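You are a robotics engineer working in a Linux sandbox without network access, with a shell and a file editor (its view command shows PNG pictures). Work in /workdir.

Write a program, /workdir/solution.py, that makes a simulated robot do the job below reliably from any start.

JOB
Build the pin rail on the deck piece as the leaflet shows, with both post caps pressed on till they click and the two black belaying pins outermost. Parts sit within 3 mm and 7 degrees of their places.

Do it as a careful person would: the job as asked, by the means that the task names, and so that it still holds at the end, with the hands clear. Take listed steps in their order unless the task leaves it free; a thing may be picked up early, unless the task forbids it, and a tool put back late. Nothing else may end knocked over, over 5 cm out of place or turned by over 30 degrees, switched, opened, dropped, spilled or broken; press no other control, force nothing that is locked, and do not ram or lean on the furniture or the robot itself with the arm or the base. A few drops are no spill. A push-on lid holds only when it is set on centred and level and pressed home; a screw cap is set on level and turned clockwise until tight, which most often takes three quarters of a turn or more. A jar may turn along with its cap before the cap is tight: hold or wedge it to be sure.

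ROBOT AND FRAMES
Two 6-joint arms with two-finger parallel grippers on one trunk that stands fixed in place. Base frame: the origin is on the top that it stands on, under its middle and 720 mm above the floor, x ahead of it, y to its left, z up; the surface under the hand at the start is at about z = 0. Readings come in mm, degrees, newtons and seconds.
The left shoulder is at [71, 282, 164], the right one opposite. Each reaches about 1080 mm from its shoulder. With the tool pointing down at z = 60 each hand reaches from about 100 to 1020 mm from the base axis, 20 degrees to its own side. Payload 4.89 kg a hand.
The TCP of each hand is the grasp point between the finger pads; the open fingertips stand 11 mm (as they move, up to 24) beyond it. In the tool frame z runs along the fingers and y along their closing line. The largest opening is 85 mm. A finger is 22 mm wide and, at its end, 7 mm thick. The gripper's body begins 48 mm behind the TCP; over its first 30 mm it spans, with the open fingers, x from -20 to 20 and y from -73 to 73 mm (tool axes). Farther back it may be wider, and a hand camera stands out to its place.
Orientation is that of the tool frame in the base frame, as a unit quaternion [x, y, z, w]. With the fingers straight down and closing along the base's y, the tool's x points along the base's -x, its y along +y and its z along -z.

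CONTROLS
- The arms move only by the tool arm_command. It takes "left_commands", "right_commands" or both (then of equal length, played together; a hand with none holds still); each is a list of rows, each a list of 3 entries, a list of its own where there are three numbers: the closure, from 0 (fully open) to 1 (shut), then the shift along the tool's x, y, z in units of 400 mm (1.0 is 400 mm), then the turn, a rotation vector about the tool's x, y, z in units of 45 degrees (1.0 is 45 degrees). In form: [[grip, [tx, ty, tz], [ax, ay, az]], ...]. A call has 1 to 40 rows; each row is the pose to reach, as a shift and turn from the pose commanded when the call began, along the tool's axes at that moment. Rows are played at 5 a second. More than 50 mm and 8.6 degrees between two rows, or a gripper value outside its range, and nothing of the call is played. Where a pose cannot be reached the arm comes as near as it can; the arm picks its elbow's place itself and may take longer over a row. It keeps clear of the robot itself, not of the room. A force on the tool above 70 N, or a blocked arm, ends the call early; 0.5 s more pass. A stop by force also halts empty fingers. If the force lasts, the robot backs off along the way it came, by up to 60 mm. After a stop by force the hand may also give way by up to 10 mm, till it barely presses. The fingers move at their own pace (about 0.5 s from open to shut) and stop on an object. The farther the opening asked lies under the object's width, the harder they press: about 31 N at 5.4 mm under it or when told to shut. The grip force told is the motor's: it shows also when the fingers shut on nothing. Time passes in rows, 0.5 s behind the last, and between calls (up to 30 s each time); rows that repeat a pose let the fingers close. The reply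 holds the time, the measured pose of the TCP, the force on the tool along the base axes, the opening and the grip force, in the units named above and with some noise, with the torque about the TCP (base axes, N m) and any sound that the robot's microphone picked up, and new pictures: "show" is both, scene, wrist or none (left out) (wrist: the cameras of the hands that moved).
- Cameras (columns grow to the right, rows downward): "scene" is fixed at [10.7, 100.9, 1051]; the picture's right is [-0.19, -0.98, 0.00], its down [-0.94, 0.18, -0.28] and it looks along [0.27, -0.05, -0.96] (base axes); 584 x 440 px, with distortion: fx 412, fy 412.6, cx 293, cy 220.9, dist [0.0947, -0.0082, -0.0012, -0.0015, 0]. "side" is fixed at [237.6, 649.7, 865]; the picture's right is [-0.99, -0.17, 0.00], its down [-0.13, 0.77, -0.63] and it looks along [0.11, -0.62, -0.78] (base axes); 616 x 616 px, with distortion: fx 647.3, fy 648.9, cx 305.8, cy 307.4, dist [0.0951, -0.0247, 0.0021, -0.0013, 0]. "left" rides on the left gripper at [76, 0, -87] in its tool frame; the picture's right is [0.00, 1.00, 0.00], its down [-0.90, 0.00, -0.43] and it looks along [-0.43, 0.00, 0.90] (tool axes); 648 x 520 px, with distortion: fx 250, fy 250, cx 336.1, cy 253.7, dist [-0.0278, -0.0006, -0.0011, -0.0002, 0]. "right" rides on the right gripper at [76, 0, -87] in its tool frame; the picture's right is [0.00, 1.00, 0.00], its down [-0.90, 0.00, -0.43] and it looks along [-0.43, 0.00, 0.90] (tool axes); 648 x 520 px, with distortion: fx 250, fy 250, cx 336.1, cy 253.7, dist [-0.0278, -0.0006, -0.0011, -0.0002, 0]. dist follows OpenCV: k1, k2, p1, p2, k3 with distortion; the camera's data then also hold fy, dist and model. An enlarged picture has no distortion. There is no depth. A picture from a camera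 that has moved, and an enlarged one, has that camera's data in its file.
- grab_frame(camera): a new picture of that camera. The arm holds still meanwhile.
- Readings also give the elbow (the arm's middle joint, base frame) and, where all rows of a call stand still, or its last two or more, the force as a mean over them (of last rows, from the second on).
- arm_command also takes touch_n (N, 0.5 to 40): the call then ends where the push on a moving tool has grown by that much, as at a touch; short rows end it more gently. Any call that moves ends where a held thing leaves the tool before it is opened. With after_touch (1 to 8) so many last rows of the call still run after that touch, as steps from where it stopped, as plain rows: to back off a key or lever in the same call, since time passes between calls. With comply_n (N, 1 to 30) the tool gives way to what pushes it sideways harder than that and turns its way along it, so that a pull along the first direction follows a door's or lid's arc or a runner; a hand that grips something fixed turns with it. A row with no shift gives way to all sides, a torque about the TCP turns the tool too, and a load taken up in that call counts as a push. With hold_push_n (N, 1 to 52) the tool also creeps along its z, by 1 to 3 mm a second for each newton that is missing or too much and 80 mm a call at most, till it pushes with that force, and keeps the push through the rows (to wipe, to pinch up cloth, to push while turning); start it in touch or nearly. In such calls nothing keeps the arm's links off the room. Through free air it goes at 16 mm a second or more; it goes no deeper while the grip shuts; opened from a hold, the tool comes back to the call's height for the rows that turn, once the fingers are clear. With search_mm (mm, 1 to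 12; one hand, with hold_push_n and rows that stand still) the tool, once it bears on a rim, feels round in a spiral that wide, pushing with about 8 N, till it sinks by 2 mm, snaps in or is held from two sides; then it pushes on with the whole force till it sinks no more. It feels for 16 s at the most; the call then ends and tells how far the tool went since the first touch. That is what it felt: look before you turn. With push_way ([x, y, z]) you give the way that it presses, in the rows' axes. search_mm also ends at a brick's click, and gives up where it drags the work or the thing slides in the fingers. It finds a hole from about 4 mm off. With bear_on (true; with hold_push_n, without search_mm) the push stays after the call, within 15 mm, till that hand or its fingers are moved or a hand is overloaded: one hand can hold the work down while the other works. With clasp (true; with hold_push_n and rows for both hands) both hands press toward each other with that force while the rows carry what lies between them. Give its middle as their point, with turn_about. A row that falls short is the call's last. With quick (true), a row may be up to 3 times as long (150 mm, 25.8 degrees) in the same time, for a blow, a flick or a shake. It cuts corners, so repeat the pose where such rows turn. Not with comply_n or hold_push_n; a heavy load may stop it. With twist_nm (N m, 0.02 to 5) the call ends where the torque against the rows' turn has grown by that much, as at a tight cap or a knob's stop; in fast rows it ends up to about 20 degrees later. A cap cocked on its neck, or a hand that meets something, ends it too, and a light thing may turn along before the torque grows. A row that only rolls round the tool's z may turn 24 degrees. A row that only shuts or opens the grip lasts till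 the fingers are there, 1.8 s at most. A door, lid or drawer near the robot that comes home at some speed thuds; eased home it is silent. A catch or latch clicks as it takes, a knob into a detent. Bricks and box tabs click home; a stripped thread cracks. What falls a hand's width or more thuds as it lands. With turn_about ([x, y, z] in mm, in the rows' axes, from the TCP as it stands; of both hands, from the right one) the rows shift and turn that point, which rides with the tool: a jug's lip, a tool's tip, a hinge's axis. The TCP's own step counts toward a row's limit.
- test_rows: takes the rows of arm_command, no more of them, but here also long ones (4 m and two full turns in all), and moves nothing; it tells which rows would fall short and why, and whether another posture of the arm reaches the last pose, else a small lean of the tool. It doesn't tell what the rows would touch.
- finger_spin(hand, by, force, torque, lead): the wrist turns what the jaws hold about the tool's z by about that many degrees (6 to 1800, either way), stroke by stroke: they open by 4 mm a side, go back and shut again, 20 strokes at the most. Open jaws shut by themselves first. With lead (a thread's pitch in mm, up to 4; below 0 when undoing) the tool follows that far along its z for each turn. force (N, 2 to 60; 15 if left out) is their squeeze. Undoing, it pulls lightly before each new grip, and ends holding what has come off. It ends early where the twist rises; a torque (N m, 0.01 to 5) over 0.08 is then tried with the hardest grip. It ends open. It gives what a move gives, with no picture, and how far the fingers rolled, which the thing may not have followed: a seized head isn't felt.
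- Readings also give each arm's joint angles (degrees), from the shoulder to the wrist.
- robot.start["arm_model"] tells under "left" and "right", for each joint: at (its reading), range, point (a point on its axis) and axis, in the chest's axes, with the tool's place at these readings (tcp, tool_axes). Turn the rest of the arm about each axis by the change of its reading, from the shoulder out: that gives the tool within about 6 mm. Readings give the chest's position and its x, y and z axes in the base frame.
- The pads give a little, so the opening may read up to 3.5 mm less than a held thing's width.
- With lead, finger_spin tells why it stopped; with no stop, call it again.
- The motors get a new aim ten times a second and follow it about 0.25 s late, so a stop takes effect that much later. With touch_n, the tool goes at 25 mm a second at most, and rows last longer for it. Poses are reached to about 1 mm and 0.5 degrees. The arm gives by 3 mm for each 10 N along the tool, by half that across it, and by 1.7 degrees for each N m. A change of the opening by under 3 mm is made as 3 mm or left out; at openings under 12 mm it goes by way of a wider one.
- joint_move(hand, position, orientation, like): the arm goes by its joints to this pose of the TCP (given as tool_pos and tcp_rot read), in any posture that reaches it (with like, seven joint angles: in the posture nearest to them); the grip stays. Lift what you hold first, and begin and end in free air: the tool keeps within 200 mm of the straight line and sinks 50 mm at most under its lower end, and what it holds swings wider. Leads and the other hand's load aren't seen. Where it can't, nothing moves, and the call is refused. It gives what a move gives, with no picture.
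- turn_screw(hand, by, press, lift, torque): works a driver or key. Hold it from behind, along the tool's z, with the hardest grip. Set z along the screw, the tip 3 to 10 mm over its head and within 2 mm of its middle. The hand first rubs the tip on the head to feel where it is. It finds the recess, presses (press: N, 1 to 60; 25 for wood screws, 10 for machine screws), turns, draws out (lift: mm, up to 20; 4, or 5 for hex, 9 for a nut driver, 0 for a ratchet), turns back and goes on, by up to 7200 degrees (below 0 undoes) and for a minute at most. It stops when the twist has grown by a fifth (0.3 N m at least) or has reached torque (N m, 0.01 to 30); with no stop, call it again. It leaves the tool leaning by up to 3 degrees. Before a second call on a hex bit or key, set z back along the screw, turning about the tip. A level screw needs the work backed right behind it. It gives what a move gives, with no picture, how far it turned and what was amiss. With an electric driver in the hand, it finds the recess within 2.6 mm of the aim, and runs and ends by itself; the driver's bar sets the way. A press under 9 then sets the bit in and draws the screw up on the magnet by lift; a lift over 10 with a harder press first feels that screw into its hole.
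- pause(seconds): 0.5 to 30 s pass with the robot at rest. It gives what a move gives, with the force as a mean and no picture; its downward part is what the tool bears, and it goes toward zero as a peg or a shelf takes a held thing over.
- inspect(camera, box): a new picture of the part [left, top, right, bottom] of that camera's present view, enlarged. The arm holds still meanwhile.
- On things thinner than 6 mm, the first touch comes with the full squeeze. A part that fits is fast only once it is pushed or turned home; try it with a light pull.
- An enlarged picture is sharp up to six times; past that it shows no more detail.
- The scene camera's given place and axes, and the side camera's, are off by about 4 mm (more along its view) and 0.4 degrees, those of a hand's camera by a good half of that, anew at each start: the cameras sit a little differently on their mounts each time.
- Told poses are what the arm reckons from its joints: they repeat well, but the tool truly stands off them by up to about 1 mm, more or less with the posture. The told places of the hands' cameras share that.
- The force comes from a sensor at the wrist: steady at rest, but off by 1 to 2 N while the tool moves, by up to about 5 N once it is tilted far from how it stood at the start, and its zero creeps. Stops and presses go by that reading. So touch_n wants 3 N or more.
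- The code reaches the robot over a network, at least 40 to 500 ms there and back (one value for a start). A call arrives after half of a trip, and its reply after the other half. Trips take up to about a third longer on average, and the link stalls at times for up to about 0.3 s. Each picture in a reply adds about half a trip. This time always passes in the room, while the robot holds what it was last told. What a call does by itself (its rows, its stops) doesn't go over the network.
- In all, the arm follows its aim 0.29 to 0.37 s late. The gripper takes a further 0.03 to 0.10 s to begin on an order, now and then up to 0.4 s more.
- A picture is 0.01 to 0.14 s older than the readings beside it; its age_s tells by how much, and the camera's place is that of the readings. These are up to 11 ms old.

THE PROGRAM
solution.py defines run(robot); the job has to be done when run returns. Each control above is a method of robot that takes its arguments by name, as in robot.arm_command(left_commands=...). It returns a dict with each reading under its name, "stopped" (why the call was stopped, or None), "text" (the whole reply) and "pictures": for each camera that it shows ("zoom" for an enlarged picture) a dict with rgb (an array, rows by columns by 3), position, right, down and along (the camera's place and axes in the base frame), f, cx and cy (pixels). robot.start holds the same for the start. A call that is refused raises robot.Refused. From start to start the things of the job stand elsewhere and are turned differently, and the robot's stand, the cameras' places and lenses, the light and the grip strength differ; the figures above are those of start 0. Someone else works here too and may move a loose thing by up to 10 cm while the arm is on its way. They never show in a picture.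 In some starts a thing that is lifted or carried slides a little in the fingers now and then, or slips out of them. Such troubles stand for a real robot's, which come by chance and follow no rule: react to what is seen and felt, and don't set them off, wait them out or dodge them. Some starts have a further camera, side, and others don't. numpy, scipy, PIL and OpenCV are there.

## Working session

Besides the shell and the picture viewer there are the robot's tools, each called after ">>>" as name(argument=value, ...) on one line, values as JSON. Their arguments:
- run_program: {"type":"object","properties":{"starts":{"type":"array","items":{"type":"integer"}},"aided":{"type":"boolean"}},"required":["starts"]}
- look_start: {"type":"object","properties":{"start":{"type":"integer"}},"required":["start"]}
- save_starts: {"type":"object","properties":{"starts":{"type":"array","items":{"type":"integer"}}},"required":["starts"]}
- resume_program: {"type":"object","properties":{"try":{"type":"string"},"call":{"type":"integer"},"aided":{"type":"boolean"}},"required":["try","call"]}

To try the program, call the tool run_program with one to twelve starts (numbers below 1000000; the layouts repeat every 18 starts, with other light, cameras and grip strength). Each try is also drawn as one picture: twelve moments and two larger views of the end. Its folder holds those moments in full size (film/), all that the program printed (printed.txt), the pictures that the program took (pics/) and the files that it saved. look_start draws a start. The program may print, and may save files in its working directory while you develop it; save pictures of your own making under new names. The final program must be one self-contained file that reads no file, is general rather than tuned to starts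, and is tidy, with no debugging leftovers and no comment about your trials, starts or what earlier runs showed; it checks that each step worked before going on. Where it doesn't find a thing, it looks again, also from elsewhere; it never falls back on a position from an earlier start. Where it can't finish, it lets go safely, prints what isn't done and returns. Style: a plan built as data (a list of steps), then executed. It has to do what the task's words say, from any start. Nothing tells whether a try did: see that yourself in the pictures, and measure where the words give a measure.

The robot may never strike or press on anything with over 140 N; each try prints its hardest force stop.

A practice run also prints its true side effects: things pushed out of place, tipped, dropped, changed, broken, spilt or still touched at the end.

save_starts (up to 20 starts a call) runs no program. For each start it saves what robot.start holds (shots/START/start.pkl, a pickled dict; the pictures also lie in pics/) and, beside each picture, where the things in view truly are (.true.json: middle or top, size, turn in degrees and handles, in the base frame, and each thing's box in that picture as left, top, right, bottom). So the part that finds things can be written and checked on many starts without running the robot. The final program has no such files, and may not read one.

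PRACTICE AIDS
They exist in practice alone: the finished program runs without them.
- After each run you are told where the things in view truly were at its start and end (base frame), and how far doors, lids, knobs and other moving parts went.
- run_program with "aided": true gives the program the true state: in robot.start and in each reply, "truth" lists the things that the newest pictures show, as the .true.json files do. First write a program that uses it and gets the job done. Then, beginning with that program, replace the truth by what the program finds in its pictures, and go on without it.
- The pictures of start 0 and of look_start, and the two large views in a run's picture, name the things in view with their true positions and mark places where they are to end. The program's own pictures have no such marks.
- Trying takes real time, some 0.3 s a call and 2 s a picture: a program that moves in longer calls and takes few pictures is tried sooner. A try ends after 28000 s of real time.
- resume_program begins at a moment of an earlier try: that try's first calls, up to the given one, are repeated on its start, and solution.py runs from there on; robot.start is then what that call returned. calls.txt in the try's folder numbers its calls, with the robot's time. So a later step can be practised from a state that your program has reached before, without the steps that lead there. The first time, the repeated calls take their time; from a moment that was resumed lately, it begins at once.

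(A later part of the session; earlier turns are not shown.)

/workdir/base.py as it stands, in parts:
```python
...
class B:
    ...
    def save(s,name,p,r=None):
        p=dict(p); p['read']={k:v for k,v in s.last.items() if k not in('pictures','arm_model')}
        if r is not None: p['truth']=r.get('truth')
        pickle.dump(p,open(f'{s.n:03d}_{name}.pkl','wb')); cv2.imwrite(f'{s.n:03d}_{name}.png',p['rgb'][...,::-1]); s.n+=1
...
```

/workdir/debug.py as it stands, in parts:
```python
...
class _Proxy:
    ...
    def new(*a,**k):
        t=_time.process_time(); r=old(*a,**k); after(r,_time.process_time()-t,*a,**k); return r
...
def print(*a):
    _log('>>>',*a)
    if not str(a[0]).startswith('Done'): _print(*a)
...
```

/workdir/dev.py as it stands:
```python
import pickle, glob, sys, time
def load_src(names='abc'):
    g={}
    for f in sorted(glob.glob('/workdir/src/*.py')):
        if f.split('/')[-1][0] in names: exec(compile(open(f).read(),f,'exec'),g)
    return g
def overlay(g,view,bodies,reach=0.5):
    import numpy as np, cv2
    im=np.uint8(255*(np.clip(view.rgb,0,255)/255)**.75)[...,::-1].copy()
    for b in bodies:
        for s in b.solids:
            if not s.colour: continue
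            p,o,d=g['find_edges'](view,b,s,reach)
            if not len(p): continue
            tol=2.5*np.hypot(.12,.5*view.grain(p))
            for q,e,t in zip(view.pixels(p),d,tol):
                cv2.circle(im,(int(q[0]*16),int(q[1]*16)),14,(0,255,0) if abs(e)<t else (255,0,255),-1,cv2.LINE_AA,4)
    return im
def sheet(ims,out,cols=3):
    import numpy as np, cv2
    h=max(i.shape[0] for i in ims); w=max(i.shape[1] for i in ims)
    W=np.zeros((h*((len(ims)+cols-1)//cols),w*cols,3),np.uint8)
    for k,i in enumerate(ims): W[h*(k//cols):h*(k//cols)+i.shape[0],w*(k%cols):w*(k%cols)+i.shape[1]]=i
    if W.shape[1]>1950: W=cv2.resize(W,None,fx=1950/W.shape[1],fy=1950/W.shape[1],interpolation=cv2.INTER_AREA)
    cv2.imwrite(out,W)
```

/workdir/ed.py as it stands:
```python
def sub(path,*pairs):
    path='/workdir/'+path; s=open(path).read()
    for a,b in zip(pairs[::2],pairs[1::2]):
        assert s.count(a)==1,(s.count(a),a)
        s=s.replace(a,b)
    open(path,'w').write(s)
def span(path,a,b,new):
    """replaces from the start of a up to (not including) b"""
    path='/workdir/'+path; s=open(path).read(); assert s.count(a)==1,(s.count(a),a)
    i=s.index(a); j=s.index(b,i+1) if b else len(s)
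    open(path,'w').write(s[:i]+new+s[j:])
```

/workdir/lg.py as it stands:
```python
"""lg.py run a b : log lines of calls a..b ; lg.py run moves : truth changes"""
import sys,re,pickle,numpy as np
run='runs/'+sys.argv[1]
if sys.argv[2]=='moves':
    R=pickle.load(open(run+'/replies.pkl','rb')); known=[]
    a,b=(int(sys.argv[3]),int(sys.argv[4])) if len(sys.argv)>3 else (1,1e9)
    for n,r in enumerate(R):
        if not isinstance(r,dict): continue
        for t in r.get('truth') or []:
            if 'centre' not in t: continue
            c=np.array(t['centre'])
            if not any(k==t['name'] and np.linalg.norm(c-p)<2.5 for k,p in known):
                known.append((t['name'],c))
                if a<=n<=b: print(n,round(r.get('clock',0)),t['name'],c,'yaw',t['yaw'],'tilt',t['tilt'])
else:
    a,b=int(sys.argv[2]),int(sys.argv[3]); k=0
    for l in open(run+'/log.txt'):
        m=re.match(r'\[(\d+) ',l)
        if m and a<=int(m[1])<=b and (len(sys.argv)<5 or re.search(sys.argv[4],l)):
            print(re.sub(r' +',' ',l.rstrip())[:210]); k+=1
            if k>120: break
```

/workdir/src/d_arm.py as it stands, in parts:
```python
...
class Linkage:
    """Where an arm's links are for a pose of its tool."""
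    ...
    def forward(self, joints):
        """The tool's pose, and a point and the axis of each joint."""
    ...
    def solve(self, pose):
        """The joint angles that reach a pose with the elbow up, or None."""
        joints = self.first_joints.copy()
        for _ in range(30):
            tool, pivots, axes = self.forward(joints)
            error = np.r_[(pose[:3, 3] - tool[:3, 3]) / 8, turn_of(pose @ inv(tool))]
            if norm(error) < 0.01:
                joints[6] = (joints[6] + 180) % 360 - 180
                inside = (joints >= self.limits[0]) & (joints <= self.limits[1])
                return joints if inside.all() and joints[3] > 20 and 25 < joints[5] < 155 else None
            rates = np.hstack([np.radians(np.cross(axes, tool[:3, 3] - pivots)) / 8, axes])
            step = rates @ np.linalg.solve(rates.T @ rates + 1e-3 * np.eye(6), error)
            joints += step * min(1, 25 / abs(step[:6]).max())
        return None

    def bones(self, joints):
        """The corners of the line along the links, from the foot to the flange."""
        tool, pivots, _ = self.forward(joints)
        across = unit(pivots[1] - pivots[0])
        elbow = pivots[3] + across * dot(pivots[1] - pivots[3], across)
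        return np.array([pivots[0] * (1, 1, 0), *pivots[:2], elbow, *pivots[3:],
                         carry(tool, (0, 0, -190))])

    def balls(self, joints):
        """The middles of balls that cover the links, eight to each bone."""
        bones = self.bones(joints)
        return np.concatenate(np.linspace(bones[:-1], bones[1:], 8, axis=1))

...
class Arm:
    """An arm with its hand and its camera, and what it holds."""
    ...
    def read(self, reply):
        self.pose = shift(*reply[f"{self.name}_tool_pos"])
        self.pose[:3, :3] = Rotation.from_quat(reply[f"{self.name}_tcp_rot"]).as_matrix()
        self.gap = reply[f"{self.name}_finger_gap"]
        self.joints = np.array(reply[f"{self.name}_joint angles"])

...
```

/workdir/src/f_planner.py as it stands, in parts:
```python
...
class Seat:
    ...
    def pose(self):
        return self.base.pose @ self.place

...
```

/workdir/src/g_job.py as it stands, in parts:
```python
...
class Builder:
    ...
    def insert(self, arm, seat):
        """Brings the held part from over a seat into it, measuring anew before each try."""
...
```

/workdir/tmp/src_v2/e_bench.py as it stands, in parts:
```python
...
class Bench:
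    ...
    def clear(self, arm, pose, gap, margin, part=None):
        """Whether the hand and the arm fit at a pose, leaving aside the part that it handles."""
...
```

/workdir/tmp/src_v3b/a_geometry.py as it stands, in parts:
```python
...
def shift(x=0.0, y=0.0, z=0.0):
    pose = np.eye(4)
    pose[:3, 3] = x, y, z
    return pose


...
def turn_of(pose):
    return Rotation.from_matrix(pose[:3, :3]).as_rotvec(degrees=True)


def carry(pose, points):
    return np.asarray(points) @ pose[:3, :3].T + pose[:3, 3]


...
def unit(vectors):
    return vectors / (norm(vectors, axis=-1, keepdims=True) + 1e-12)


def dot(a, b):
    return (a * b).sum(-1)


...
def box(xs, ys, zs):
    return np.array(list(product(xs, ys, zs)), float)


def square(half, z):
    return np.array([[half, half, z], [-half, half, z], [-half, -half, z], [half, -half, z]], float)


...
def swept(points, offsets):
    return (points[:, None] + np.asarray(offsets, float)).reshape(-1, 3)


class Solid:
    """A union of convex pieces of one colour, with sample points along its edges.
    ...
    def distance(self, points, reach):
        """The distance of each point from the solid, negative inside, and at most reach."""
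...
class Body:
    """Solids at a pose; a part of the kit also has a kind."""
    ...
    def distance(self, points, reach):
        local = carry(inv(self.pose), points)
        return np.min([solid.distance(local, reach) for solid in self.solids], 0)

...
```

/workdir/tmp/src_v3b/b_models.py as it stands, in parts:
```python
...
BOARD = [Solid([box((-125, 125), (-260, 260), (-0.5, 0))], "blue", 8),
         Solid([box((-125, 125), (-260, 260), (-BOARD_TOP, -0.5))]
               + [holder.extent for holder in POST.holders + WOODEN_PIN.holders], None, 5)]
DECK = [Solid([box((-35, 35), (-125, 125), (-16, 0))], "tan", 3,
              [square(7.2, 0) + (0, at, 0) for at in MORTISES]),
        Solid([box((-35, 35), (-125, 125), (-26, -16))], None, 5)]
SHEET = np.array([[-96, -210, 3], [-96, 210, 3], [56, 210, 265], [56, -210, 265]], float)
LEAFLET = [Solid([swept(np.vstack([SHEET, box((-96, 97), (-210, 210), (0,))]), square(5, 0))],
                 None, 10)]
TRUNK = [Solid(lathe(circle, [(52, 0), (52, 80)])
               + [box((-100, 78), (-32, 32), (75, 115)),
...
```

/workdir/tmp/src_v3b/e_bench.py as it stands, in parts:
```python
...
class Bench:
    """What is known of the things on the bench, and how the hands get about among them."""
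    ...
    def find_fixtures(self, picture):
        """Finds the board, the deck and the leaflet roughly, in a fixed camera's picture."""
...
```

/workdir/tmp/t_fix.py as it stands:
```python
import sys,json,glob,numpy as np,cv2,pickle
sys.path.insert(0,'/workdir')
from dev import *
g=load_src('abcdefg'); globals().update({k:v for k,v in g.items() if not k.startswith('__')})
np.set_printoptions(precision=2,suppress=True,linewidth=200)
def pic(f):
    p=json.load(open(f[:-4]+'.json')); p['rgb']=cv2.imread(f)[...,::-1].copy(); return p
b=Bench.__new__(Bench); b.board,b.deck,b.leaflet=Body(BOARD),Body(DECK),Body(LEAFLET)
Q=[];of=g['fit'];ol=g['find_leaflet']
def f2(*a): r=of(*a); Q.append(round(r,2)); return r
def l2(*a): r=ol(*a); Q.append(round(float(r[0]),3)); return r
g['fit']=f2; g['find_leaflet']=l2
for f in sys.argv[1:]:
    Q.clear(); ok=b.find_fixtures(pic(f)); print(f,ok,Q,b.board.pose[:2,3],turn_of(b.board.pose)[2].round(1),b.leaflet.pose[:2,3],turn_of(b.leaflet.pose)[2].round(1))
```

```bash
cd /workdir && ls shots | wc -l
cat shots/100/pics/000_scene.true.json | head -c 1500; python3 - <<'EOF'
from PIL import Image
import glob
fs=[f'/workdir/shots/{k}/pics/000_scene.png' for k in range(100,120)]
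W=Image.new('RGB',(5*380,4*286))
for k,f in enumerate(fs): W.paste(Image.open(f).resize((380,286)),(380*(k%5),286*(k//5)))
W.save('/workdir/tmp/m.png')
EOF
```

```text
38
{"time_s": 0.0, "things": [{"name": "bitt post", "centre": [390.0, 275.0, 60.0], "size": [22.0, 22.0, 102.0], "yaw": -90.0, "tilt": 0, "foot_top_z": [9.0, 111.0], "box": [212, 204, 228, 222]}, {"name": "bitt post", "centre": [390.0, 330.0, 60.0], "size": [22.0, 22.0, 102.0], "yaw": -90.0, "tilt": 0, "foot_top_z": [9.0, 111.0], "box": [187, 211, 205, 229]}, {"name": "pin rail", "centre": [213.0, 97.0, 16.0], "size": [240.0, 26.0, 14.0], "yaw": -64.0, "tilt": 8, "foot_top_z": [0.0, 32.0], "box": [277, 225, 359, 305]}, {"name": "iron belaying pin", "centre": [395.0, -130.0, 40.0], "size": [12.0, 12.0, 61.0], "yaw": -90.0, "tilt": 0, "foot_top_z": [9.0, 70.0], "box": [382, 154, 389, 164]}, {"name": "wooden belaying pin", "centre": [395.0, -75.0, 40.0], "size": [12.0, 12.0, 61.0], "yaw": -90.0, "tilt": 0, "foot_top_z": [9.0, 70.0], "box": [360, 161, 367, 170]}, {"name": "wooden belaying pin", "centre": [330.0, -75.0, 40.0], "size": [12.0, 12.0, 61.0], "yaw": -90.0, "tilt": 0, "foot_top_z": [9.0, 70.0], "box": [370, 187, 377, 195]}, {"name": "wooden belaying pin", "centre": [330.0, -130.0, 40.0], "size": [12.0, 12.0, 61.0], "yaw": -90.0, "tilt": 0, "foot_top_z": [9.0, 70.0], "box": [392, 180, 399, 188]}, {"name": "wooden belaying pin", "centre": [265.0, -130.0, 40.0], "size": [12.0, 12.0, 61.0], "yaw": -90.0, "tilt": 0, "foot_top_z": [9.0, 70.0], "box": [402, 206, 409, 214]}, {"name": "iron belaying pin", "centre": [265.0, -75.0, 40.0], "size": [12.0, 12.0, 61.0], "yaw": -90.0, "ti
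```

View /workdir/tmp/m.png

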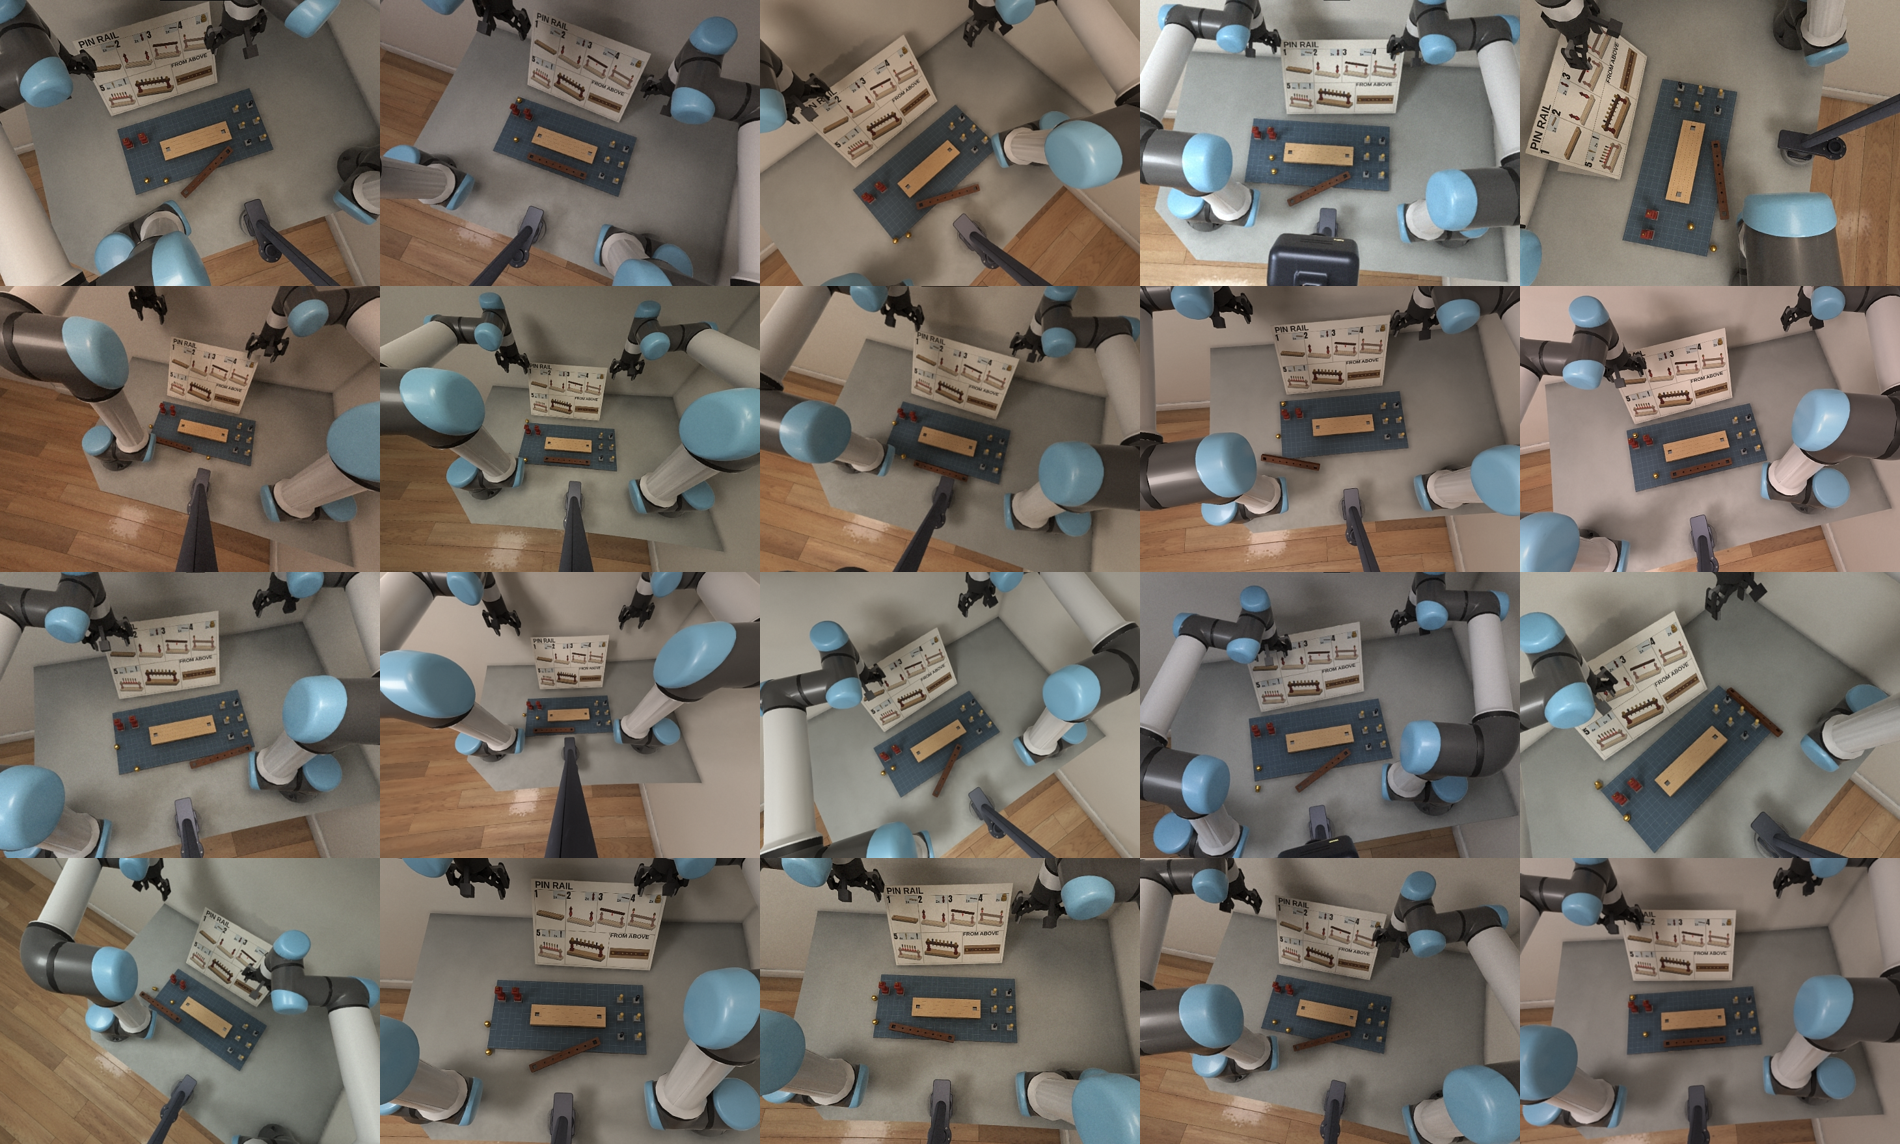

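>>> save_starts(starts=[120,121,122,123,124,125,126,127,128,129,130,131,132,133,134,135,136,137,138,48])

```text
shots/120: start.pkl, pics/000_scene.true.json, pics/000_right.true.json, pics/000_left.true.json, pics/000_side.true.json
shots/121: start.pkl, pics/000_scene.true.json, pics/000_right.true.json, pics/000_left.true.json, pics/000_side.true.json
shots/122: start.pkl, pics/000_scene.true.json, pics/000_right.true.json, pics/000_left.true.json, pics/000_side.true.json
shots/123: start.pkl, pics/000_scene.true.json, pics/000_right.true.json, pics/000_left.true.json, pics/000_side.true.json
shots/124: start.pkl, pics/000_scene.true.json, pics/000_right.true.json, pics/000_left.true.json, pics/000_side.true.json
shots/125: start.pkl, pics/000_scene.true.json, pics/000_right.true.json, pics/000_left.true.json, pics/000_side.true.json
shots/126: start.pkl, pics/000_scene.true.json, pics/000_right.true.json, pics/000_left.true.json, pics/000_side.true.json
shots/127: start.pkl, pics/000_scene.true.json, pics/000_right.true.json, pics/000_left.true.json, pics/000_side.true.json
shots/128: start.pkl, pics/000_scene.true.json, pics/000_right.true.json, pics/000_left.true.json, pics/000_side.true.json
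shots/129: start.pkl, pics/000_scene.true.json, pics/000_right.true.json, pics/000_left.true.json, pics/000_side.true.json
shots/130: start.pkl, pics/000_scene.true.json, pics/000_right.true.json, pics/000_left.true.json, pics/000_side.true.json
shots/131: start.pkl, pics/000_scene.true.json, pics/000_right.true.json, pics/000_left.true.json, pics/000_side.true.json
shots/132: start.pkl, pics/000_scene.true.json, pics/000_right.true.json, pics/000_left.true.json, pics/000_side.true.json
shots/133: start.pkl, pics/000_scene.true.json, pics/000_right.true.json, pics/000_left.true.json, pics/000_side.true.json
shots/134: start.pkl, pics/000_scene.true.json, pics/000_right.true.json, pics/000_left.true.json, pics/000_side.true.json
shots/135: start.pkl, pics/000_scene.true.json, pics/000_right.true.json, pics/000_left.true.json, pics/000_side.true.json
shots/136: start.pkl, pics/000_scene.true.json, pics/000_right.true.json, pics/000_left.true.json, pics/000_side.true.json
shots/137: start.pkl, pics/000_scene.true.json, pics/000_right.true.json, pics/000_left.true.json, pics/000_side.true.json
shots/138: start.pkl, pics/000_scene.true.json, pics/000_right.true.json, pics/000_left.true.json, pics/000_side.true.json
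shots/48: start.pkl, pics/000_scene.true.json, pics/000_right.true.json, pics/000_left.true.json, pics/000_side.true.json
```

>>> save_starts(starts=[140,141,142,143,144,145,146,147,148,149,150,151,152,153,154,155,156,157,158,159])

```text
shots/140: start.pkl, pics/000_scene.true.json, pics/000_right.true.json, pics/000_left.true.json, pics/000_side.true.json
shots/141: start.pkl, pics/000_scene.true.json, pics/000_right.true.json, pics/000_left.true.json, pics/000_side.true.json
shots/142: start.pkl, pics/000_scene.true.json, pics/000_right.true.json, pics/000_left.true.json, pics/000_side.true.json
shots/143: start.pkl, pics/000_scene.true.json, pics/000_right.true.json, pics/000_left.true.json, pics/000_side.true.json
shots/144: start.pkl, pics/000_scene.true.json, pics/000_right.true.json, pics/000_left.true.json, pics/000_side.true.json
shots/145: start.pkl, pics/000_scene.true.json, pics/000_right.true.json, pics/000_left.true.json, pics/000_side.true.json
shots/146: start.pkl, pics/000_scene.true.json, pics/000_right.true.json, pics/000_left.true.json, pics/000_side.true.json
shots/147: start.pkl, pics/000_scene.true.json, pics/000_right.true.json, pics/000_left.true.json, pics/000_side.true.json
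shots/148: start.pkl, pics/000_scene.true.json, pics/000_right.true.json, pics/000_left.true.json, pics/000_side.true.json
shots/149: start.pkl, pics/000_scene.true.json, pics/000_right.true.json, pics/000_left.true.json, pics/000_side.true.json
shots/150: start.pkl, pics/000_scene.true.json, pics/000_right.true.json, pics/000_left.true.json, pics/000_side.true.json
shots/151: start.pkl, pics/000_scene.true.json, pics/000_right.true.json, pics/000_left.true.json, pics/000_side.true.json
shots/152: start.pkl, pics/000_scene.true.json, pics/000_right.true.json, pics/000_left.true.json, pics/000_side.true.json
shots/153: start.pkl, pics/000_scene.true.json, pics/000_right.true.json, pics/000_left.true.json, pics/000_side.true.json
shots/154: start.pkl, pics/000_scene.true.json, pics/000_right.true.json, pics/000_left.true.json, pics/000_side.true.json
shots/155: start.pkl, pics/000_scene.true.json, pics/000_right.true.json, pics/000_left.true.json, pics/000_side.true.json
shots/156: start.pkl, pics/000_scene.true.json, pics/000_right.true.json, pics/000_left.true.json, pics/000_side.true.json
shots/157: start.pkl, pics/000_scene.true.json, pics/000_right.true.json, pics/000_left.true.json, pics/000_side.true.json
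shots/158: start.pkl, pics/000_scene.true.json, pics/000_right.true.json, pics/000_left.true.json, pics/000_side.true.json
shots/159: start.pkl, pics/000_scene.true.json, pics/000_right.true.json, pics/000_left.true.json, pics/000_side.true.json
```

>>> save_starts(starts=[160,161,162,163,164,165,166,167,168,169,170,171,172,173,174,175,176,177,178,179])

```text
shots/160: start.pkl, pics/000_scene.true.json, pics/000_right.true.json, pics/000_left.true.json, pics/000_side.true.json
shots/161: start.pkl, pics/000_scene.true.json, pics/000_right.true.json, pics/000_left.true.json, pics/000_side.true.json
shots/162: start.pkl, pics/000_scene.true.json, pics/000_right.true.json, pics/000_left.true.json, pics/000_side.true.json
shots/163: start.pkl, pics/000_scene.true.json, pics/000_right.true.json, pics/000_left.true.json, pics/000_side.true.json
shots/164: start.pkl, pics/000_scene.true.json, pics/000_right.true.json, pics/000_left.true.json, pics/000_side.true.json
shots/165: start.pkl, pics/000_scene.true.json, pics/000_right.true.json, pics/000_left.true.json, pics/000_side.true.json
shots/166: start.pkl, pics/000_scene.true.json, pics/000_right.true.json, pics/000_left.true.json, pics/000_side.true.json
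shots/167: start.pkl, pics/000_scene.true.json, pics/000_right.true.json, pics/000_left.true.json, pics/000_side.true.json
shots/168: start.pkl, pics/000_scene.true.json, pics/000_right.true.json, pics/000_left.true.json, pics/000_side.true.json
shots/169: start.pkl, pics/000_scene.true.json, pics/000_right.true.json, pics/000_left.true.json, pics/000_side.true.json
shots/170: start.pkl, pics/000_scene.true.json, pics/000_right.true.json, pics/000_left.true.json, pics/000_side.true.json
shots/171: start.pkl, pics/000_scene.true.json, pics/000_right.true.json, pics/000_left.true.json, pics/000_side.true.json
shots/172: start.pkl, pics/000_scene.true.json, pics/000_right.true.json, pics/000_left.true.json, pics/000_side.true.json
shots/173: start.pkl, pics/000_scene.true.json, pics/000_right.true.json, pics/000_left.true.json, pics/000_side.true.json
shots/174: start.pkl, pics/000_scene.true.json, pics/000_right.true.json, pics/000_left.true.json, pics/000_side.true.json
shots/175: start.pkl, pics/000_scene.true.json, pics/000_right.true.json, pics/000_left.true.json, pics/000_side.true.json
shots/176: start.pkl, pics/000_scene.true.json, pics/000_right.true.json, pics/000_left.true.json, pics/000_side.true.json
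shots/177: start.pkl, pics/000_scene.true.json, pics/000_right.true.json, pics/000_left.true.json, pics/000_side.true.json
shots/178: start.pkl, pics/000_scene.true.json, pics/000_right.true.json, pics/000_left.true.json, pics/000_side.true.json
shots/179: start.pkl, pics/000_scene.true.json, pics/000_right.true.json, pics/000_left.true.json, pics/000_side.true.json
```

```bash
cd /workdir; cat > tmp/t_fix.py <<'EOF'
import sys,json,glob,numpy as np,cv2,pickle,os
sys.path.insert(0,'/workdir')
from dev import *
g=load_src('abcdefg'); globals().update({k:v for k,v in g.items() if not k.startswith('__')})
np.set_printoptions(precision=1,suppress=True,linewidth=200)
b=Bench.__new__(Bench); b.board,b.deck,b.leaflet=Body(BOARD),Body(DECK),Body(LEAFLET)
Q=[];of=g['fit'];ol=g['find_leaflet']
def f2(*a): r=of(*a); Q.append(round(float(r),2)); return r
def l2(*a): r=ol(*a); Q.append(round(float(r[0]),3)); return r
g['fit']=f2; g['find_leaflet']=l2
ns=sorted(map(int,os.listdir('/workdir/shots')))[int(sys.argv[1])::int(sys.argv[2])]
for n in ns:
    s=pickle.load(open(f'/workdir/shots/{n}/start.pkl','rb'))
    T={t['name']:t for c in ('side','scene') if os.path.exists(f'/workdir/shots/{n}/pics/000_{c}.true.json') for t in json.load(open(f'/workdir/shots/{n}/pics/000_{c}.true.json'))['things']}
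    L=T['pin rail leaflet']; D=[t for k,t in T.items() if 'deck' in k][0]
    for c in ('scene','side'):
        if c not in s['pictures']: continue
        Q.clear(); ok=b.find_fixtures(s['pictures'][c])
        ed=b.deck.pose[:2,3]-D['centre'][:2]; el=b.leaflet.pose[:2,3]-L['centre'][:2]
        print(n,c,ok,Q,'deck',ed,turn_of(b.board.pose)[2].round(1),'leaf',el,turn_of(b.leaflet.pose)[2].round(1),L['yaw'],np.array(L['centre'][:2])-D['centre'][:2],'BADDECK'*int(norm(ed)>12 or abs(turn_of(b.board.pose)[2])>3),'BADLEAF'*int(norm(el)>18),flush=True)
EOF
export OMP_NUM_THREADS=1; (python3 tmp/t_fix.py 0 2 > tmp/f1.txt 2>&1 &) ; python3 tmp/t_fix.py 1 2 > tmp/f2.txt 2>&1; sleep 5; cat tmp/f1.txt tmp/f2.txt | grep -c scene; cat tmp/f1.txt tmp/f2.txt | grep scene | grep -E "False|BAD" | head -40; echo; cat tmp/f1.txt tmp/f2.txt | grep side | grep -c True;  cat tmp/f1.txt tmp/f2.txt | grep side | grep True | grep BAD | head -20; echo;  cat tmp/f1.txt tmp/f2.txt | grep scene | sort -n | head -18
```

```text
14
10 scene True [0.81, 0.56, 0.111] deck [17.8 -3.4] -0.2 leaf [17.8 -0.4] 0.0 -90.0 [290.  57.] BADDECK 

8

0 scene True [0.97, 0.63, 0.111] deck [1.2 2.2] -0.2 leaf [0.2 2.1] 0.0 -90.0 [263.  20.]  
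1 scene True [0.8, 0.6, 0.102] deck [ 2.  10.7] 0.4 leaf [ 5.  11.8] 3.0 -87.0 [263.  19.]  
2 scene True [0.9, 0.61, 0.106] deck [8.  2.6] 0.3 leaf [9.  2.6] -1.5 -92.0 [281.  12.]  
3 scene True [1.0, 0.58, 0.107] deck [ 2.9 -1.8] -0.2 leaf [-0.1 -2.9] 0.0 -91.0 [301. -27.]  
4 scene True [0.98, 0.39, 0.102] deck [0.3 2.6] -0.0 leaf [-0.8  4.6] 3.0 -87.0 [283. -18.]  
5 scene True [0.88, 0.65, 0.108] deck [-5.   1.1] 0.3 leaf [-6.  -0.8] 3.0 -87.0 [263.   6.]  
6 scene True [0.93, 0.51, 0.11] deck [-10.4   2.8] -0.1 leaf [-11.4   2.8] -7.5 -97.0 [275. -24.]  
7 scene True [0.98, 0.63, 0.117] deck [-7.7  1.8] 0.1 leaf [-11.7   0.8] 0.0 -90.0 [282.  37.]  
8 scene True [0.97, 0.59, 0.112] deck [-2.9 -4.1] -0.2 leaf [-2.9 -3.1] -3.0 -91.0 [298. -81.]  
9 scene True [0.98, 0.44, 0.109] deck [-0.6 -1.2] -0.2 leaf [-0.6 -0.2] 4.5 -86.0 [286.   3.]  
10 scene True [0.81, 0.56, 0.111] deck [17.8 -3.4] -0.2 leaf [17.8 -0.4] 0.0 -90.0 [290.  57.] BADDECK 
11 scene True [0.99, 0.58, 0.105] deck [-1.9  4.6] -0.2 leaf [-1.9  2.6] -4.5 -94.0 [282.  30.]  
12 scene True [0.93, 0.58, 0.112] deck [-2.8 -4.4] 0.0 leaf [-3.8 -2.4] 0.0 -90.0 [295.  -6.]  
14 scene True [0.97, 0.56, 0.103] deck [0.2 2.5] -0.2 leaf [2.1 2.5] 1.5 -88.0 [ 292. -116.]  
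```

```bash
cd /workdir && tail -4 tmp/f1.txt tmp/f2.txt; python3 - <<'EOF'
import json
for n in (13,16,0):
    print(n,[(t['name'],t['centre']) for t in json.load(open(f'/workdir/shots/{n}/pics/000_scene.true.json'))['things'] if 'belay' not in t['name']])
EOF
```

```text
13 [('bitt post', [340.0, 225.0, 60.0]), ('bitt post', [340.0, 280.0, 60.0]), ('pin rail', [156.0, 40.0, 15.0]), ('post cap', [209.0, 207.0, 21.0]), ('post cap', [260.0, 221.0, 21.0]), ('pin rail leaflet', [554.0, -16.0, 133.0])]
16 [('bitt post', [340.0, 225.0, 60.0]), ('bitt post', [340.0, 280.0, 60.0]), ('pin rail', [193.0, 50.0, 16.0]), ('post cap', [182.0, 264.0, 21.0]), ('post cap', [426.0, 312.0, 12.0]), ('pin rail leaflet', [569.0, 87.0, 133.0])]
0 [('bitt post', [390.0, 175.0, 60.0]), ('bitt post', [390.0, 230.0, 60.0]), ('pin rail', [199.0, 226.0, 13.0]), ('post cap', [313.0, 272.0, 12.0]), ('post cap', [450.0, 243.0, 21.0]), ('pin rail leaflet', [593.0, 20.0, 133.0]), ('deck piece', [330.0, 0.0, 22.0]), ('pin rail board', [340.0, 0.0, 16.0])]tail: option used in invalid context -- 4
```

```bash
cd /workdir && python3 - <<'EOF'
from ed import *
sub('tmp/t_fix.py',"""    L=T['pin rail leaflet']; D=[t for k,t in T.items() if 'deck' in k][0]
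""","""    L=[t for t in json.load(open(f'/workdir/shots/{n%18}/pics/000_scene.true.json'))['things'] if t['name']=='pin rail leaflet'][0]; D={'centre':BC[n%18]-(10,0)}
""","ns=sorted","""BC={k:np.array(c) for ks,c in [((0,4,6,8,9,11),(340,0)),((1,2,5),(340,-50)),((3,),(240,0)),((7,10,14),(340,100)),((12,),(290,-50)),((13,15,16),(290,50)),((17,),(240,50))] for k in ks}
ns=sorted""")
EOF
export OMP_NUM_THREADS=1; python3 tmp/t_fix.py 0 2 > tmp/f1.txt 2>&1 & python3 tmp/t_fix.py 1 2 > tmp/f2.txt 2>&1; wait; cat tmp/f1.txt tmp/f2.txt | grep -c scene; cat tmp/f1.txt tmp/f2.txt | grep scene | grep -E "False|BAD" | head -40; echo; cat tmp/f1.txt tmp/f2.txt | grep side | grep -c True;  cat tmp/f1.txt tmp/f2.txt | grep side | grep True | grep BAD | head -20
```

```text
98
10 scene True [0.81, 0.56, 0.111] deck [17.8 -3.4] -0.2 leaf [17.8 -0.4] 0.0 -90.0 [290.  57.] BADDECK 
48 scene False [0.95, 0.46, 0.054] deck [-2.4 -3.7] 0.0 leaf [-63.4  10.3] 0.0 -90.0 [295.  -6.]  BADLEAF
129 scene True [0.92, 0.63, 0.108] deck [ 10.5 -11.8] 0.3 leaf [11.5 -8.7] 0.0 -91.0 [301. -27.] BADDECK 
108 scene True [0.98, 0.59, 0.113] deck [  8.2 -13. ] 0.4 leaf [11.2 -8.9] 1.5 -90.0 [263.  20.] BADDECK 

54
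```

```bash
cd /workdir && grep -h -o "the [a-z]* [a-z ]* leant on[^,]*, up to [0-9]* N" runs/*/log.txt | sort | uniq -c; grep -l "leant" runs/*/log.txt; cat > tmp/t_w.py <<'EOF'
import sys,json,glob,numpy as np,cv2,pickle,os
sys.path.insert(0,'/workdir')
from dev import *
g=load_src('abcdefg'); globals().update({k:v for k,v in g.items() if not k.startswith('__')})
np.set_printoptions(precision=1,suppress=True,linewidth=200)
R=pickle.load(open('/workdir/runs/020_start43/replies.pkl','rb'))
class Rb: start=R[0]
a=Arm(Rb,'left')
L=Body([Solid([np.vstack([SHEET, box((-96, 97), (-210, 210), (0,))])],None,10)],shift(612,137))
for k in (616,627,628,630,631):
    a.read(R[k]); B=a.linkage.balls(a.joints); d=np.array([norm(L.points-b,axis=1).min() for b in B]); print(k,a.joints,d.min(),d.argmin(),B[d.argmin()],L.distance(B,200).min())
a.read(R[628]); print(a.linkage.bones(a.joints)); print(a.linkage.forward(a.joints)[2].round(2).tolist())
print([t for t in R[628]['truth'] if 'leaflet' in t['name']])
print(R[628]['text'])
EOF
python3 tmp/t_w.py; python3 lg.py 020_start43 183 196 | cut -c1-260 | head -30
```

```text
      1 the left wrist leant on something, up to 4 N
      1 the right wrist leant on something, up to 4 N
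      1 the right wrist leant on something, up to 5 N
      1 the right wrist leant on something, up to 6 N
runs/013_start5/log.txt
runs/020_start43/log.txt
616 [33.6 41.7  0.  74.2 60.5 61.3 18. ] 94.2330842779434 39 [585.3  62.7 310.1] 94.19807634904215
627 [33.6 43.1  0.  74.6 62.1 61.6 18.5] 85.39276781834504 39 [587.   61.5 292.1] 83.64389825594206
628 [33.6 44.8  0.  75.5 64.7 61.6 18.5] 75.83613771116508 63 [519.2 -75.5 159.3] 71.11871111564305
630 [33.6 44.8  0.  75.6 64.7 61.6 18.5] 75.86029727017535 63 [518.8 -75.2 158.7] 71.07164401777742
631 [33.6 41.6  0.  73.3 59.2 61.6 18.5] 95.92632290878517 39 [587.2  61.4 316.8] 95.83060756239526
[[ 59.8 419.9   0. ]
 [ 59.8 419.9 164. ]
 [-16.5 305.  164. ]
 [233.  139.3 465.6]
 [305.5 248.4 465.6]
 [587.4  61.3 267.8]
 [517.2 -44.5 267.8]
 [477.5 -75.3 135.6]
 [519.2 -75.5 159.3]]
[[0.0, 0.0, -1.0], [0.55, 0.83, 0.0], [0.0, 0.0, 0.0], [0.55, 0.83, -0.0], [-0.55, -0.83, -0.0], [0.47, -0.31, -0.83], [0.87, -0.01, 0.5]]
[{'name': 'pin rail leaflet', 'centre': [615.0, 137.0, 133.0], 'size': [420.0, 193.0, 265.0], 'yaw': -89.0, 'tilt': 0, 'foot_top_z': [0.0, 265.0]}]
clock: 1245.7
left_tool_pos: [353.6, -74.3, 64.9]
left_tcp_rot: [-0.001, 0.865, 0.004, -0.502]
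left_force: [-0.1, 1.4, 2.2]
left_torque: [-0.09, -0.18, 0.26]
left_finger_gap: 11.6
left_grip_force: 39.6
left_joint angles: [33.6, 44.8, 0.0, 75.5, 64.7, 61.6, 18.5]
left_elbow: [305.7, 247.8, 465.9]
right_tool_pos: [540.3, -324.9, 369.5]
right_tcp_rot: [-0.002, 1.0, 0.0, 0.001]
right_force: [-0.6, 0.6, -0.1]
right_torque: [-0.1, -0.12, 0.0]
right_finger_gap: 85.3
right_grip_force: 0.0
right_joint angles: [-4.7, -2.8, 0.0, 89.5, 86.7, 90.0, -4.9]
right_elbow: [40.0, -411.0, 589.0]
left joints allow a turn about the tool's z of: [190.0, -150.0]
the left wrist leant on something, up to 4 N
chest position: [0.0, -0.1, 164.0]
chest axes: [[1.0, 0.0, 0.0], [0.0, 1.0, 0.0], [0.0, 0.0, 1.0]]
stopped in row 24 (left hand): the force on the tool changed by as much as was asked; the commanded pose now lies on the row's line, as far along as the tool got
[183 338s] test left hand would fall short: row 8, 9 (row 8: the arm would meet the robot's body; short by 92.0 mm and 0.0 degrees; another posture of the arm reaches the last pose)
[184 338s] test left hand would fall short: row 8, 9 (row 8: the arm would meet the robot's body; short by 91.0 mm and 0.0 degrees; another posture of the arm reaches the last pose)
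[185 338s] test left hand would fall short: row 8, 9 (row 8: the arm would meet the robot's body; short by 100.0 mm and 0.0 degrees; another posture of the arm reaches the last pose)
[186 338s] test left hand would fall short: row 7, 8 (row 7: the arm would meet the robot's body; short by 56.0 mm and 0.0 degrees; no clear posture reaches the last pose from here; it d
[187 338s] test left hand would fall short: row 8, 9 (row 8: the arm would meet the robot's body; short by 103.0 mm and 0.0 degrees; another posture of the arm reaches the last pose)
[189 338s] MOVE cap 6.2s Place [420. 45.7 9. ] z[ 0. -0. 1.] x[ 1. 0. -0.] left tool [302.4 410.1 23.2] z[ 0.19 -0.84 -0.5 ] x[ 0.08 -0.5 0.86] grip [-17.8 0. 26.7] z[ 0.71 0. -0.71] x[-0.71 0. -0.71] 20 40 bac
[191 356s] cmd left 26 [290.6, 460.7, 182.5] F [0.2, 1.2, -1.7] gap 40.5
[192 358s] cmd left 7 [290.9, 460.9, 180.2] F [-0.3, 1.2, -1.3] gap 40.5 left hand out of reach, approached as far as the arm can: row 2 (row 2: the arm would meet the robot's body; short by 24.0 mm and 0.0 deg
[192 358s] >>> Trouble with 'set the left cap': the left arm did not arrive (None)
[193 358s] test left hand would fall short: row 11, 12 (row 11: the arm would meet the robot's body; short by 117.0 mm and 0.0 degrees; another posture of the arm reaches the last pose)
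[194 358s] test left hand would fall short: row 11, 12 (row 11: the arm would meet the robot's body; short by 74.0 mm and 0.0 degrees; no clear posture reaches the last pose from here; i
[195 358s] test left hand would fall short: row 11, 12 (row 11: the arm would meet the robot's body; short by 114.0 mm and 0.0 degrees; another posture of the arm reaches the last pose)
[196 358s] test left hand would fall short: row 11, 12 (row 11: the arm would meet the robot's body; short by 116.0 mm and 0.0 degrees; another posture of the arm reaches the last pose)
```

```bash
cd /workdir && cp -r src tmp/src_v3c
python3 - <<'EOF'
from ed import *
sub('src/d_arm.py','''        tool, pivots, _ = self.forward(joints)
        across = unit(pivots[1] - pivots[0])
        elbow = pivots[3] + across * dot(pivots[1] - pivots[3], across)
        return np.array([pivots[0] * (1, 1, 0), *pivots[:2], elbow, *pivots[3:],
                         carry(tool, (0, 0, -190))])
''','''        tool, pivots, axes = self.forward(joints)
        across = unit(pivots[1] - pivots[0])
        elbow = pivots[3] + across * dot(pivots[1] - pivots[3], across)
        wrist = pivots[6] + axes[6] * dot(pivots[5] - pivots[6], axes[6])
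        return np.array([pivots[0] * (1, 1, 0), *pivots[:2], elbow, *pivots[3:6], wrist,
                         carry(tool, (0, 0, -190))])
''')
sub('src/b_models.py','''LEAFLET = [Solid([swept(np.vstack([SHEET, box((-96, 97), (-210, 210), (0,))]), square(5, 0))],
                 None, 10)]
''','''LEAFLET = [Solid([np.vstack([box((-101, 102), (-215, 215), (0, 3)),
                             swept(SHEET[2:], square(12, 5))])], None, 10)]
''')
EOF
python3 lg.py 020_start43 56 108 | cut -c1-200 | head -75
```

```text
[56 96s] cmd left 11 {'touch_n': 5} [389.9, 275.3, 95.2] F [-0.5, 0.1, 0.1] gap 34.4
[57 98s] cmd left 4 {'touch_n': 4} [389.9, 275.3, 89.1] F [-0.7, -0.2, 0.0] gap 34.4
[58 100s] cmd left 3 [389.9, 275.4, 89.3] F [-0.5, 0.1, 0.6] gap 21.6
[59 102s] cmd left 6 [389.9, 275.3, 133.7] F [-0.2, -0.1, -1.1] gap 21.6
[62 108s] cmd left 18 [358.2, 48.4, 154.1] F [0.0, 0.5, -0.5] gap 21.6
[62 108s] >>> INJECT post [358.37 48.55 124.96]
[63 110s] cmd left 3 [358.2, 48.5, 154.1] F [0.1, 0.4, -0.3] gap 40.5
[64 112s] cmd left 3 [358.2, 48.5, 154.2] F [-0.1, 0.5, 0.3] gap 6.0
[66 116s] cmd left 10 [329.7, -6.9, 150.6] F [-5.5, -4.8, 35.4] gap 6.4
[66 116s] hover 1.2s [329.7 -6.9 150.6] z[ 0.01 -0.01 -1. ] x[-1. -0. -0.01] lean 1
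[67 116s] held post 3.1s q 0.71 fill 1.00 [340.7 8.6 83.8] err [ 0.7 1.6 -1.2] inhand [-22.38 29.34 114.88] [ 13.03 -14.46 -53.89]
[67 116s] sight q 0.98 [-0.04 -0.18 0.36] [ 0.02 -0.01 -0.04]
[67 116s] rim q 0.98 [-0. 0. 0.] [ 0. -0. -0.]
[70 127s] cmd right 26 [478.7, -94.5, 257.3] F [0.8, -0.8, 0.1] gap 85.3
[71 129s] cmd right 5 [467.3, -76.3, 248.8] F [1.5, -0.9, 0.3] gap 85.3
[71 129s] face right 0.4s [330. -3. 109.] from [ 557. -134. 293.] lean 28
[72 129s] sight q 1.00 [2.62 1.08 0.07] [-0.04 -0. -0.11]
[72 129s] rim q 1.00 [0. 0. 0.] [-0. -0. 0.]
[72 129s] held2 post 4.0s q 0.94 fill 0.98 [339.8 6.6 86. ] err [-0.2 -0.4 1. ] inhand [-21.06 30.34 111.86] [ 12.47 -17.83 -53. ]
[74 140s] cmd right 26 [540.1, -305.0, 358.9] F [-0.7, 0.6, -0.1] gap 85.3
[75 142s] cmd right 5 [539.9, -324.9, 369.7] F [-0.1, 0.4, -0.9] gap 85.3
[78 148s] cmd left 17 [337.6, 6.5, 157.4] F [-0.1, 0.7, -0.1] gap 6.0
[78 148s] hover 0.9s [337.6 6.5 157.4] z[-0.28 -0.27 -0.92] x[-0.95 0.19 0.23] lean 23
[79 148s] held post 2.4s q 0.67 fill 0.78 [351.2 -2.1 160.4] err [21.2 9.9 69.4] inhand [16.1 3.95 35.67] [-33.3 -13.02 -44.77]
[79 148s] sight q 0.98 [ 1.2 1.39 -0.12] [-0.01 -0.05 0.28]
[79 148s] rim q 0.98 [ 0. 0.01 -0. ] [-0. -0. 0.01]
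[82 157s] cmd right 22 [331.3, -157.4, 234.1] F [0.8, -0.7, 0.6] gap 85.3
[82 157s] face right 0.3s [331. -3. 94.] from [ 331. -265. 277.] lean 27
[83 157s] sight q 0.85 [ 1.61 -0.49 -0.19] [-0.06 -0.04 -0.04]
[83 157s] rim q 0.85 [ 0. -0. -0.] [-0. -0. 0.]
[83 157s] held2 post 1.6s q 0.84 fill 0.98 [329.9 -12.5 91.9] err [ 0.9 -0.5 0.9] inhand [-22.91 5.39 117.13] [ 13.27 -4.63 -55.55]
[85 166s] cmd right 22 [540.3, -325.3, 369.6] F [-0.8, 0.3, -0.4] gap 85.3
[88 170s] cmd left 12 [338.8, 0.8, 173.9] F [-0.4, 0.3, -0.1] gap 6.0
[88 170s] hover 0.7s [338.8 0.8 173.9] z[-0.24 -0.03 -0.97] x[-0.95 0.21 0.23] lean 14
[89 170s] held post 0.7s q 0.91 fill 0.97 [333.8 -2.2 102.5] err [ 0.8 -0.2 -2.5] inhand [-23.95 4.71 120.16] [ 12.83 -3.32 -55.74]
[89 170s] sight q 0.98 [-0.18 0.65 0.05] [-0. -0.02 0.08]
[89 170s] rim q 1.00 [-0. 0.01 0. ] [-0. -0. 0.]
[92 179s] cmd right 26 [525.6, -85.5, 278.3] F [0.9, -0.7, -0.4] gap 85.3
[93 182s] cmd right 11 [488.3, -2.8, 240.6] F [1.0, -0.7, -0.5] gap 85.3
[93 182s] face right 0.4s [333. -2. 101.] from [595. -3. 284.] lean 27
[94 182s] sight q 1.00 [1.14 1.52 0.38] [ 0.01 0.04 -0.05]
[94 182s] rim q 1.00 [0. 0. 0.] [ 0. 0. -0.]
[94 182s] held2 post 1.2s q 1.00 fill 0.99 [333.1 -1.5 105.2] err [0.1 0.5 0.2] inhand [-23.11 4.38 117.67] [ 13.47 -2.61 -55.63]
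[96 191s] cmd right 26 [550.1, -244.4, 341.3] F [0.2, 0.5, 0.2] gap 85.3
[97 194s] cmd right 11 [539.7, -324.7, 369.6] F [-0.1, 0.3, -0.4] gap 85.3
[99 196s] cmd left 3 [338.8, -1.5, 175.0] F [-0.1, 0.4, 0.4] gap 6.0
[99 196s] hover 0.2s [338.8 -1.5 175. ] z[-0.24 0. -0.97] x[-0.95 0.2 0.23] lean 14
[100 198s] cmd left 4 [337.8, -2.0, 157.5] F [-1.0, 0.1, 0.2] gap 6.0
[101 203s] cmd left 23 {'touch_n': 12} [338.4, -2.4, 140.0] F [-0.1, 0.5, 0.8] gap 6.0 stopped in row 22 (left hand): the force on the tool changed by as muc
[101 203s] misfit lower post [1.04 0.06] q 0.99
[102 203s] sight q 0.93 [-0.75 -0.3 -0.03] [0.01 0.01 0.17]
[102 203s] rim q 0.93 [-0. 0.01 -0. ] [0. 0. 0.01]
[102 203s] misfit shows_at post [0.44 0.33] q 0.96
[103 206s] cmd left 3 [337.7, -1.7, 139.9] F [0.1, 0.2, 0.0] gap 36.0
[104 208s] cmd left 6 [338.2, 0.2, 190.2] F [-0.3, 0.3, -0.1] gap 36.0
[105 208s] sight q 1.00 [ 0.13 -0.35 -0.05] [-0.02 -0.02 0.1 ]
[105 208s] rim q 0.94 [ 0.02 -0.02 -0. ] [-0. -0. 0.]
[105 208s] misfit shows_at post [ 0.26 -0.43] q 0.96
[105 208s] >>> Done: set the right post
[107 208s] MOVE post 0.8s SEAT left tool [389.6 330.7 89.1] z[-0. 0. -1.] x[-1. -0. 0.] grip [-0. 0. 80.1] z[ 0. 0. -1.] x[-1. 0. -0.] 22 42 back [ 0. -0. 1.]
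```

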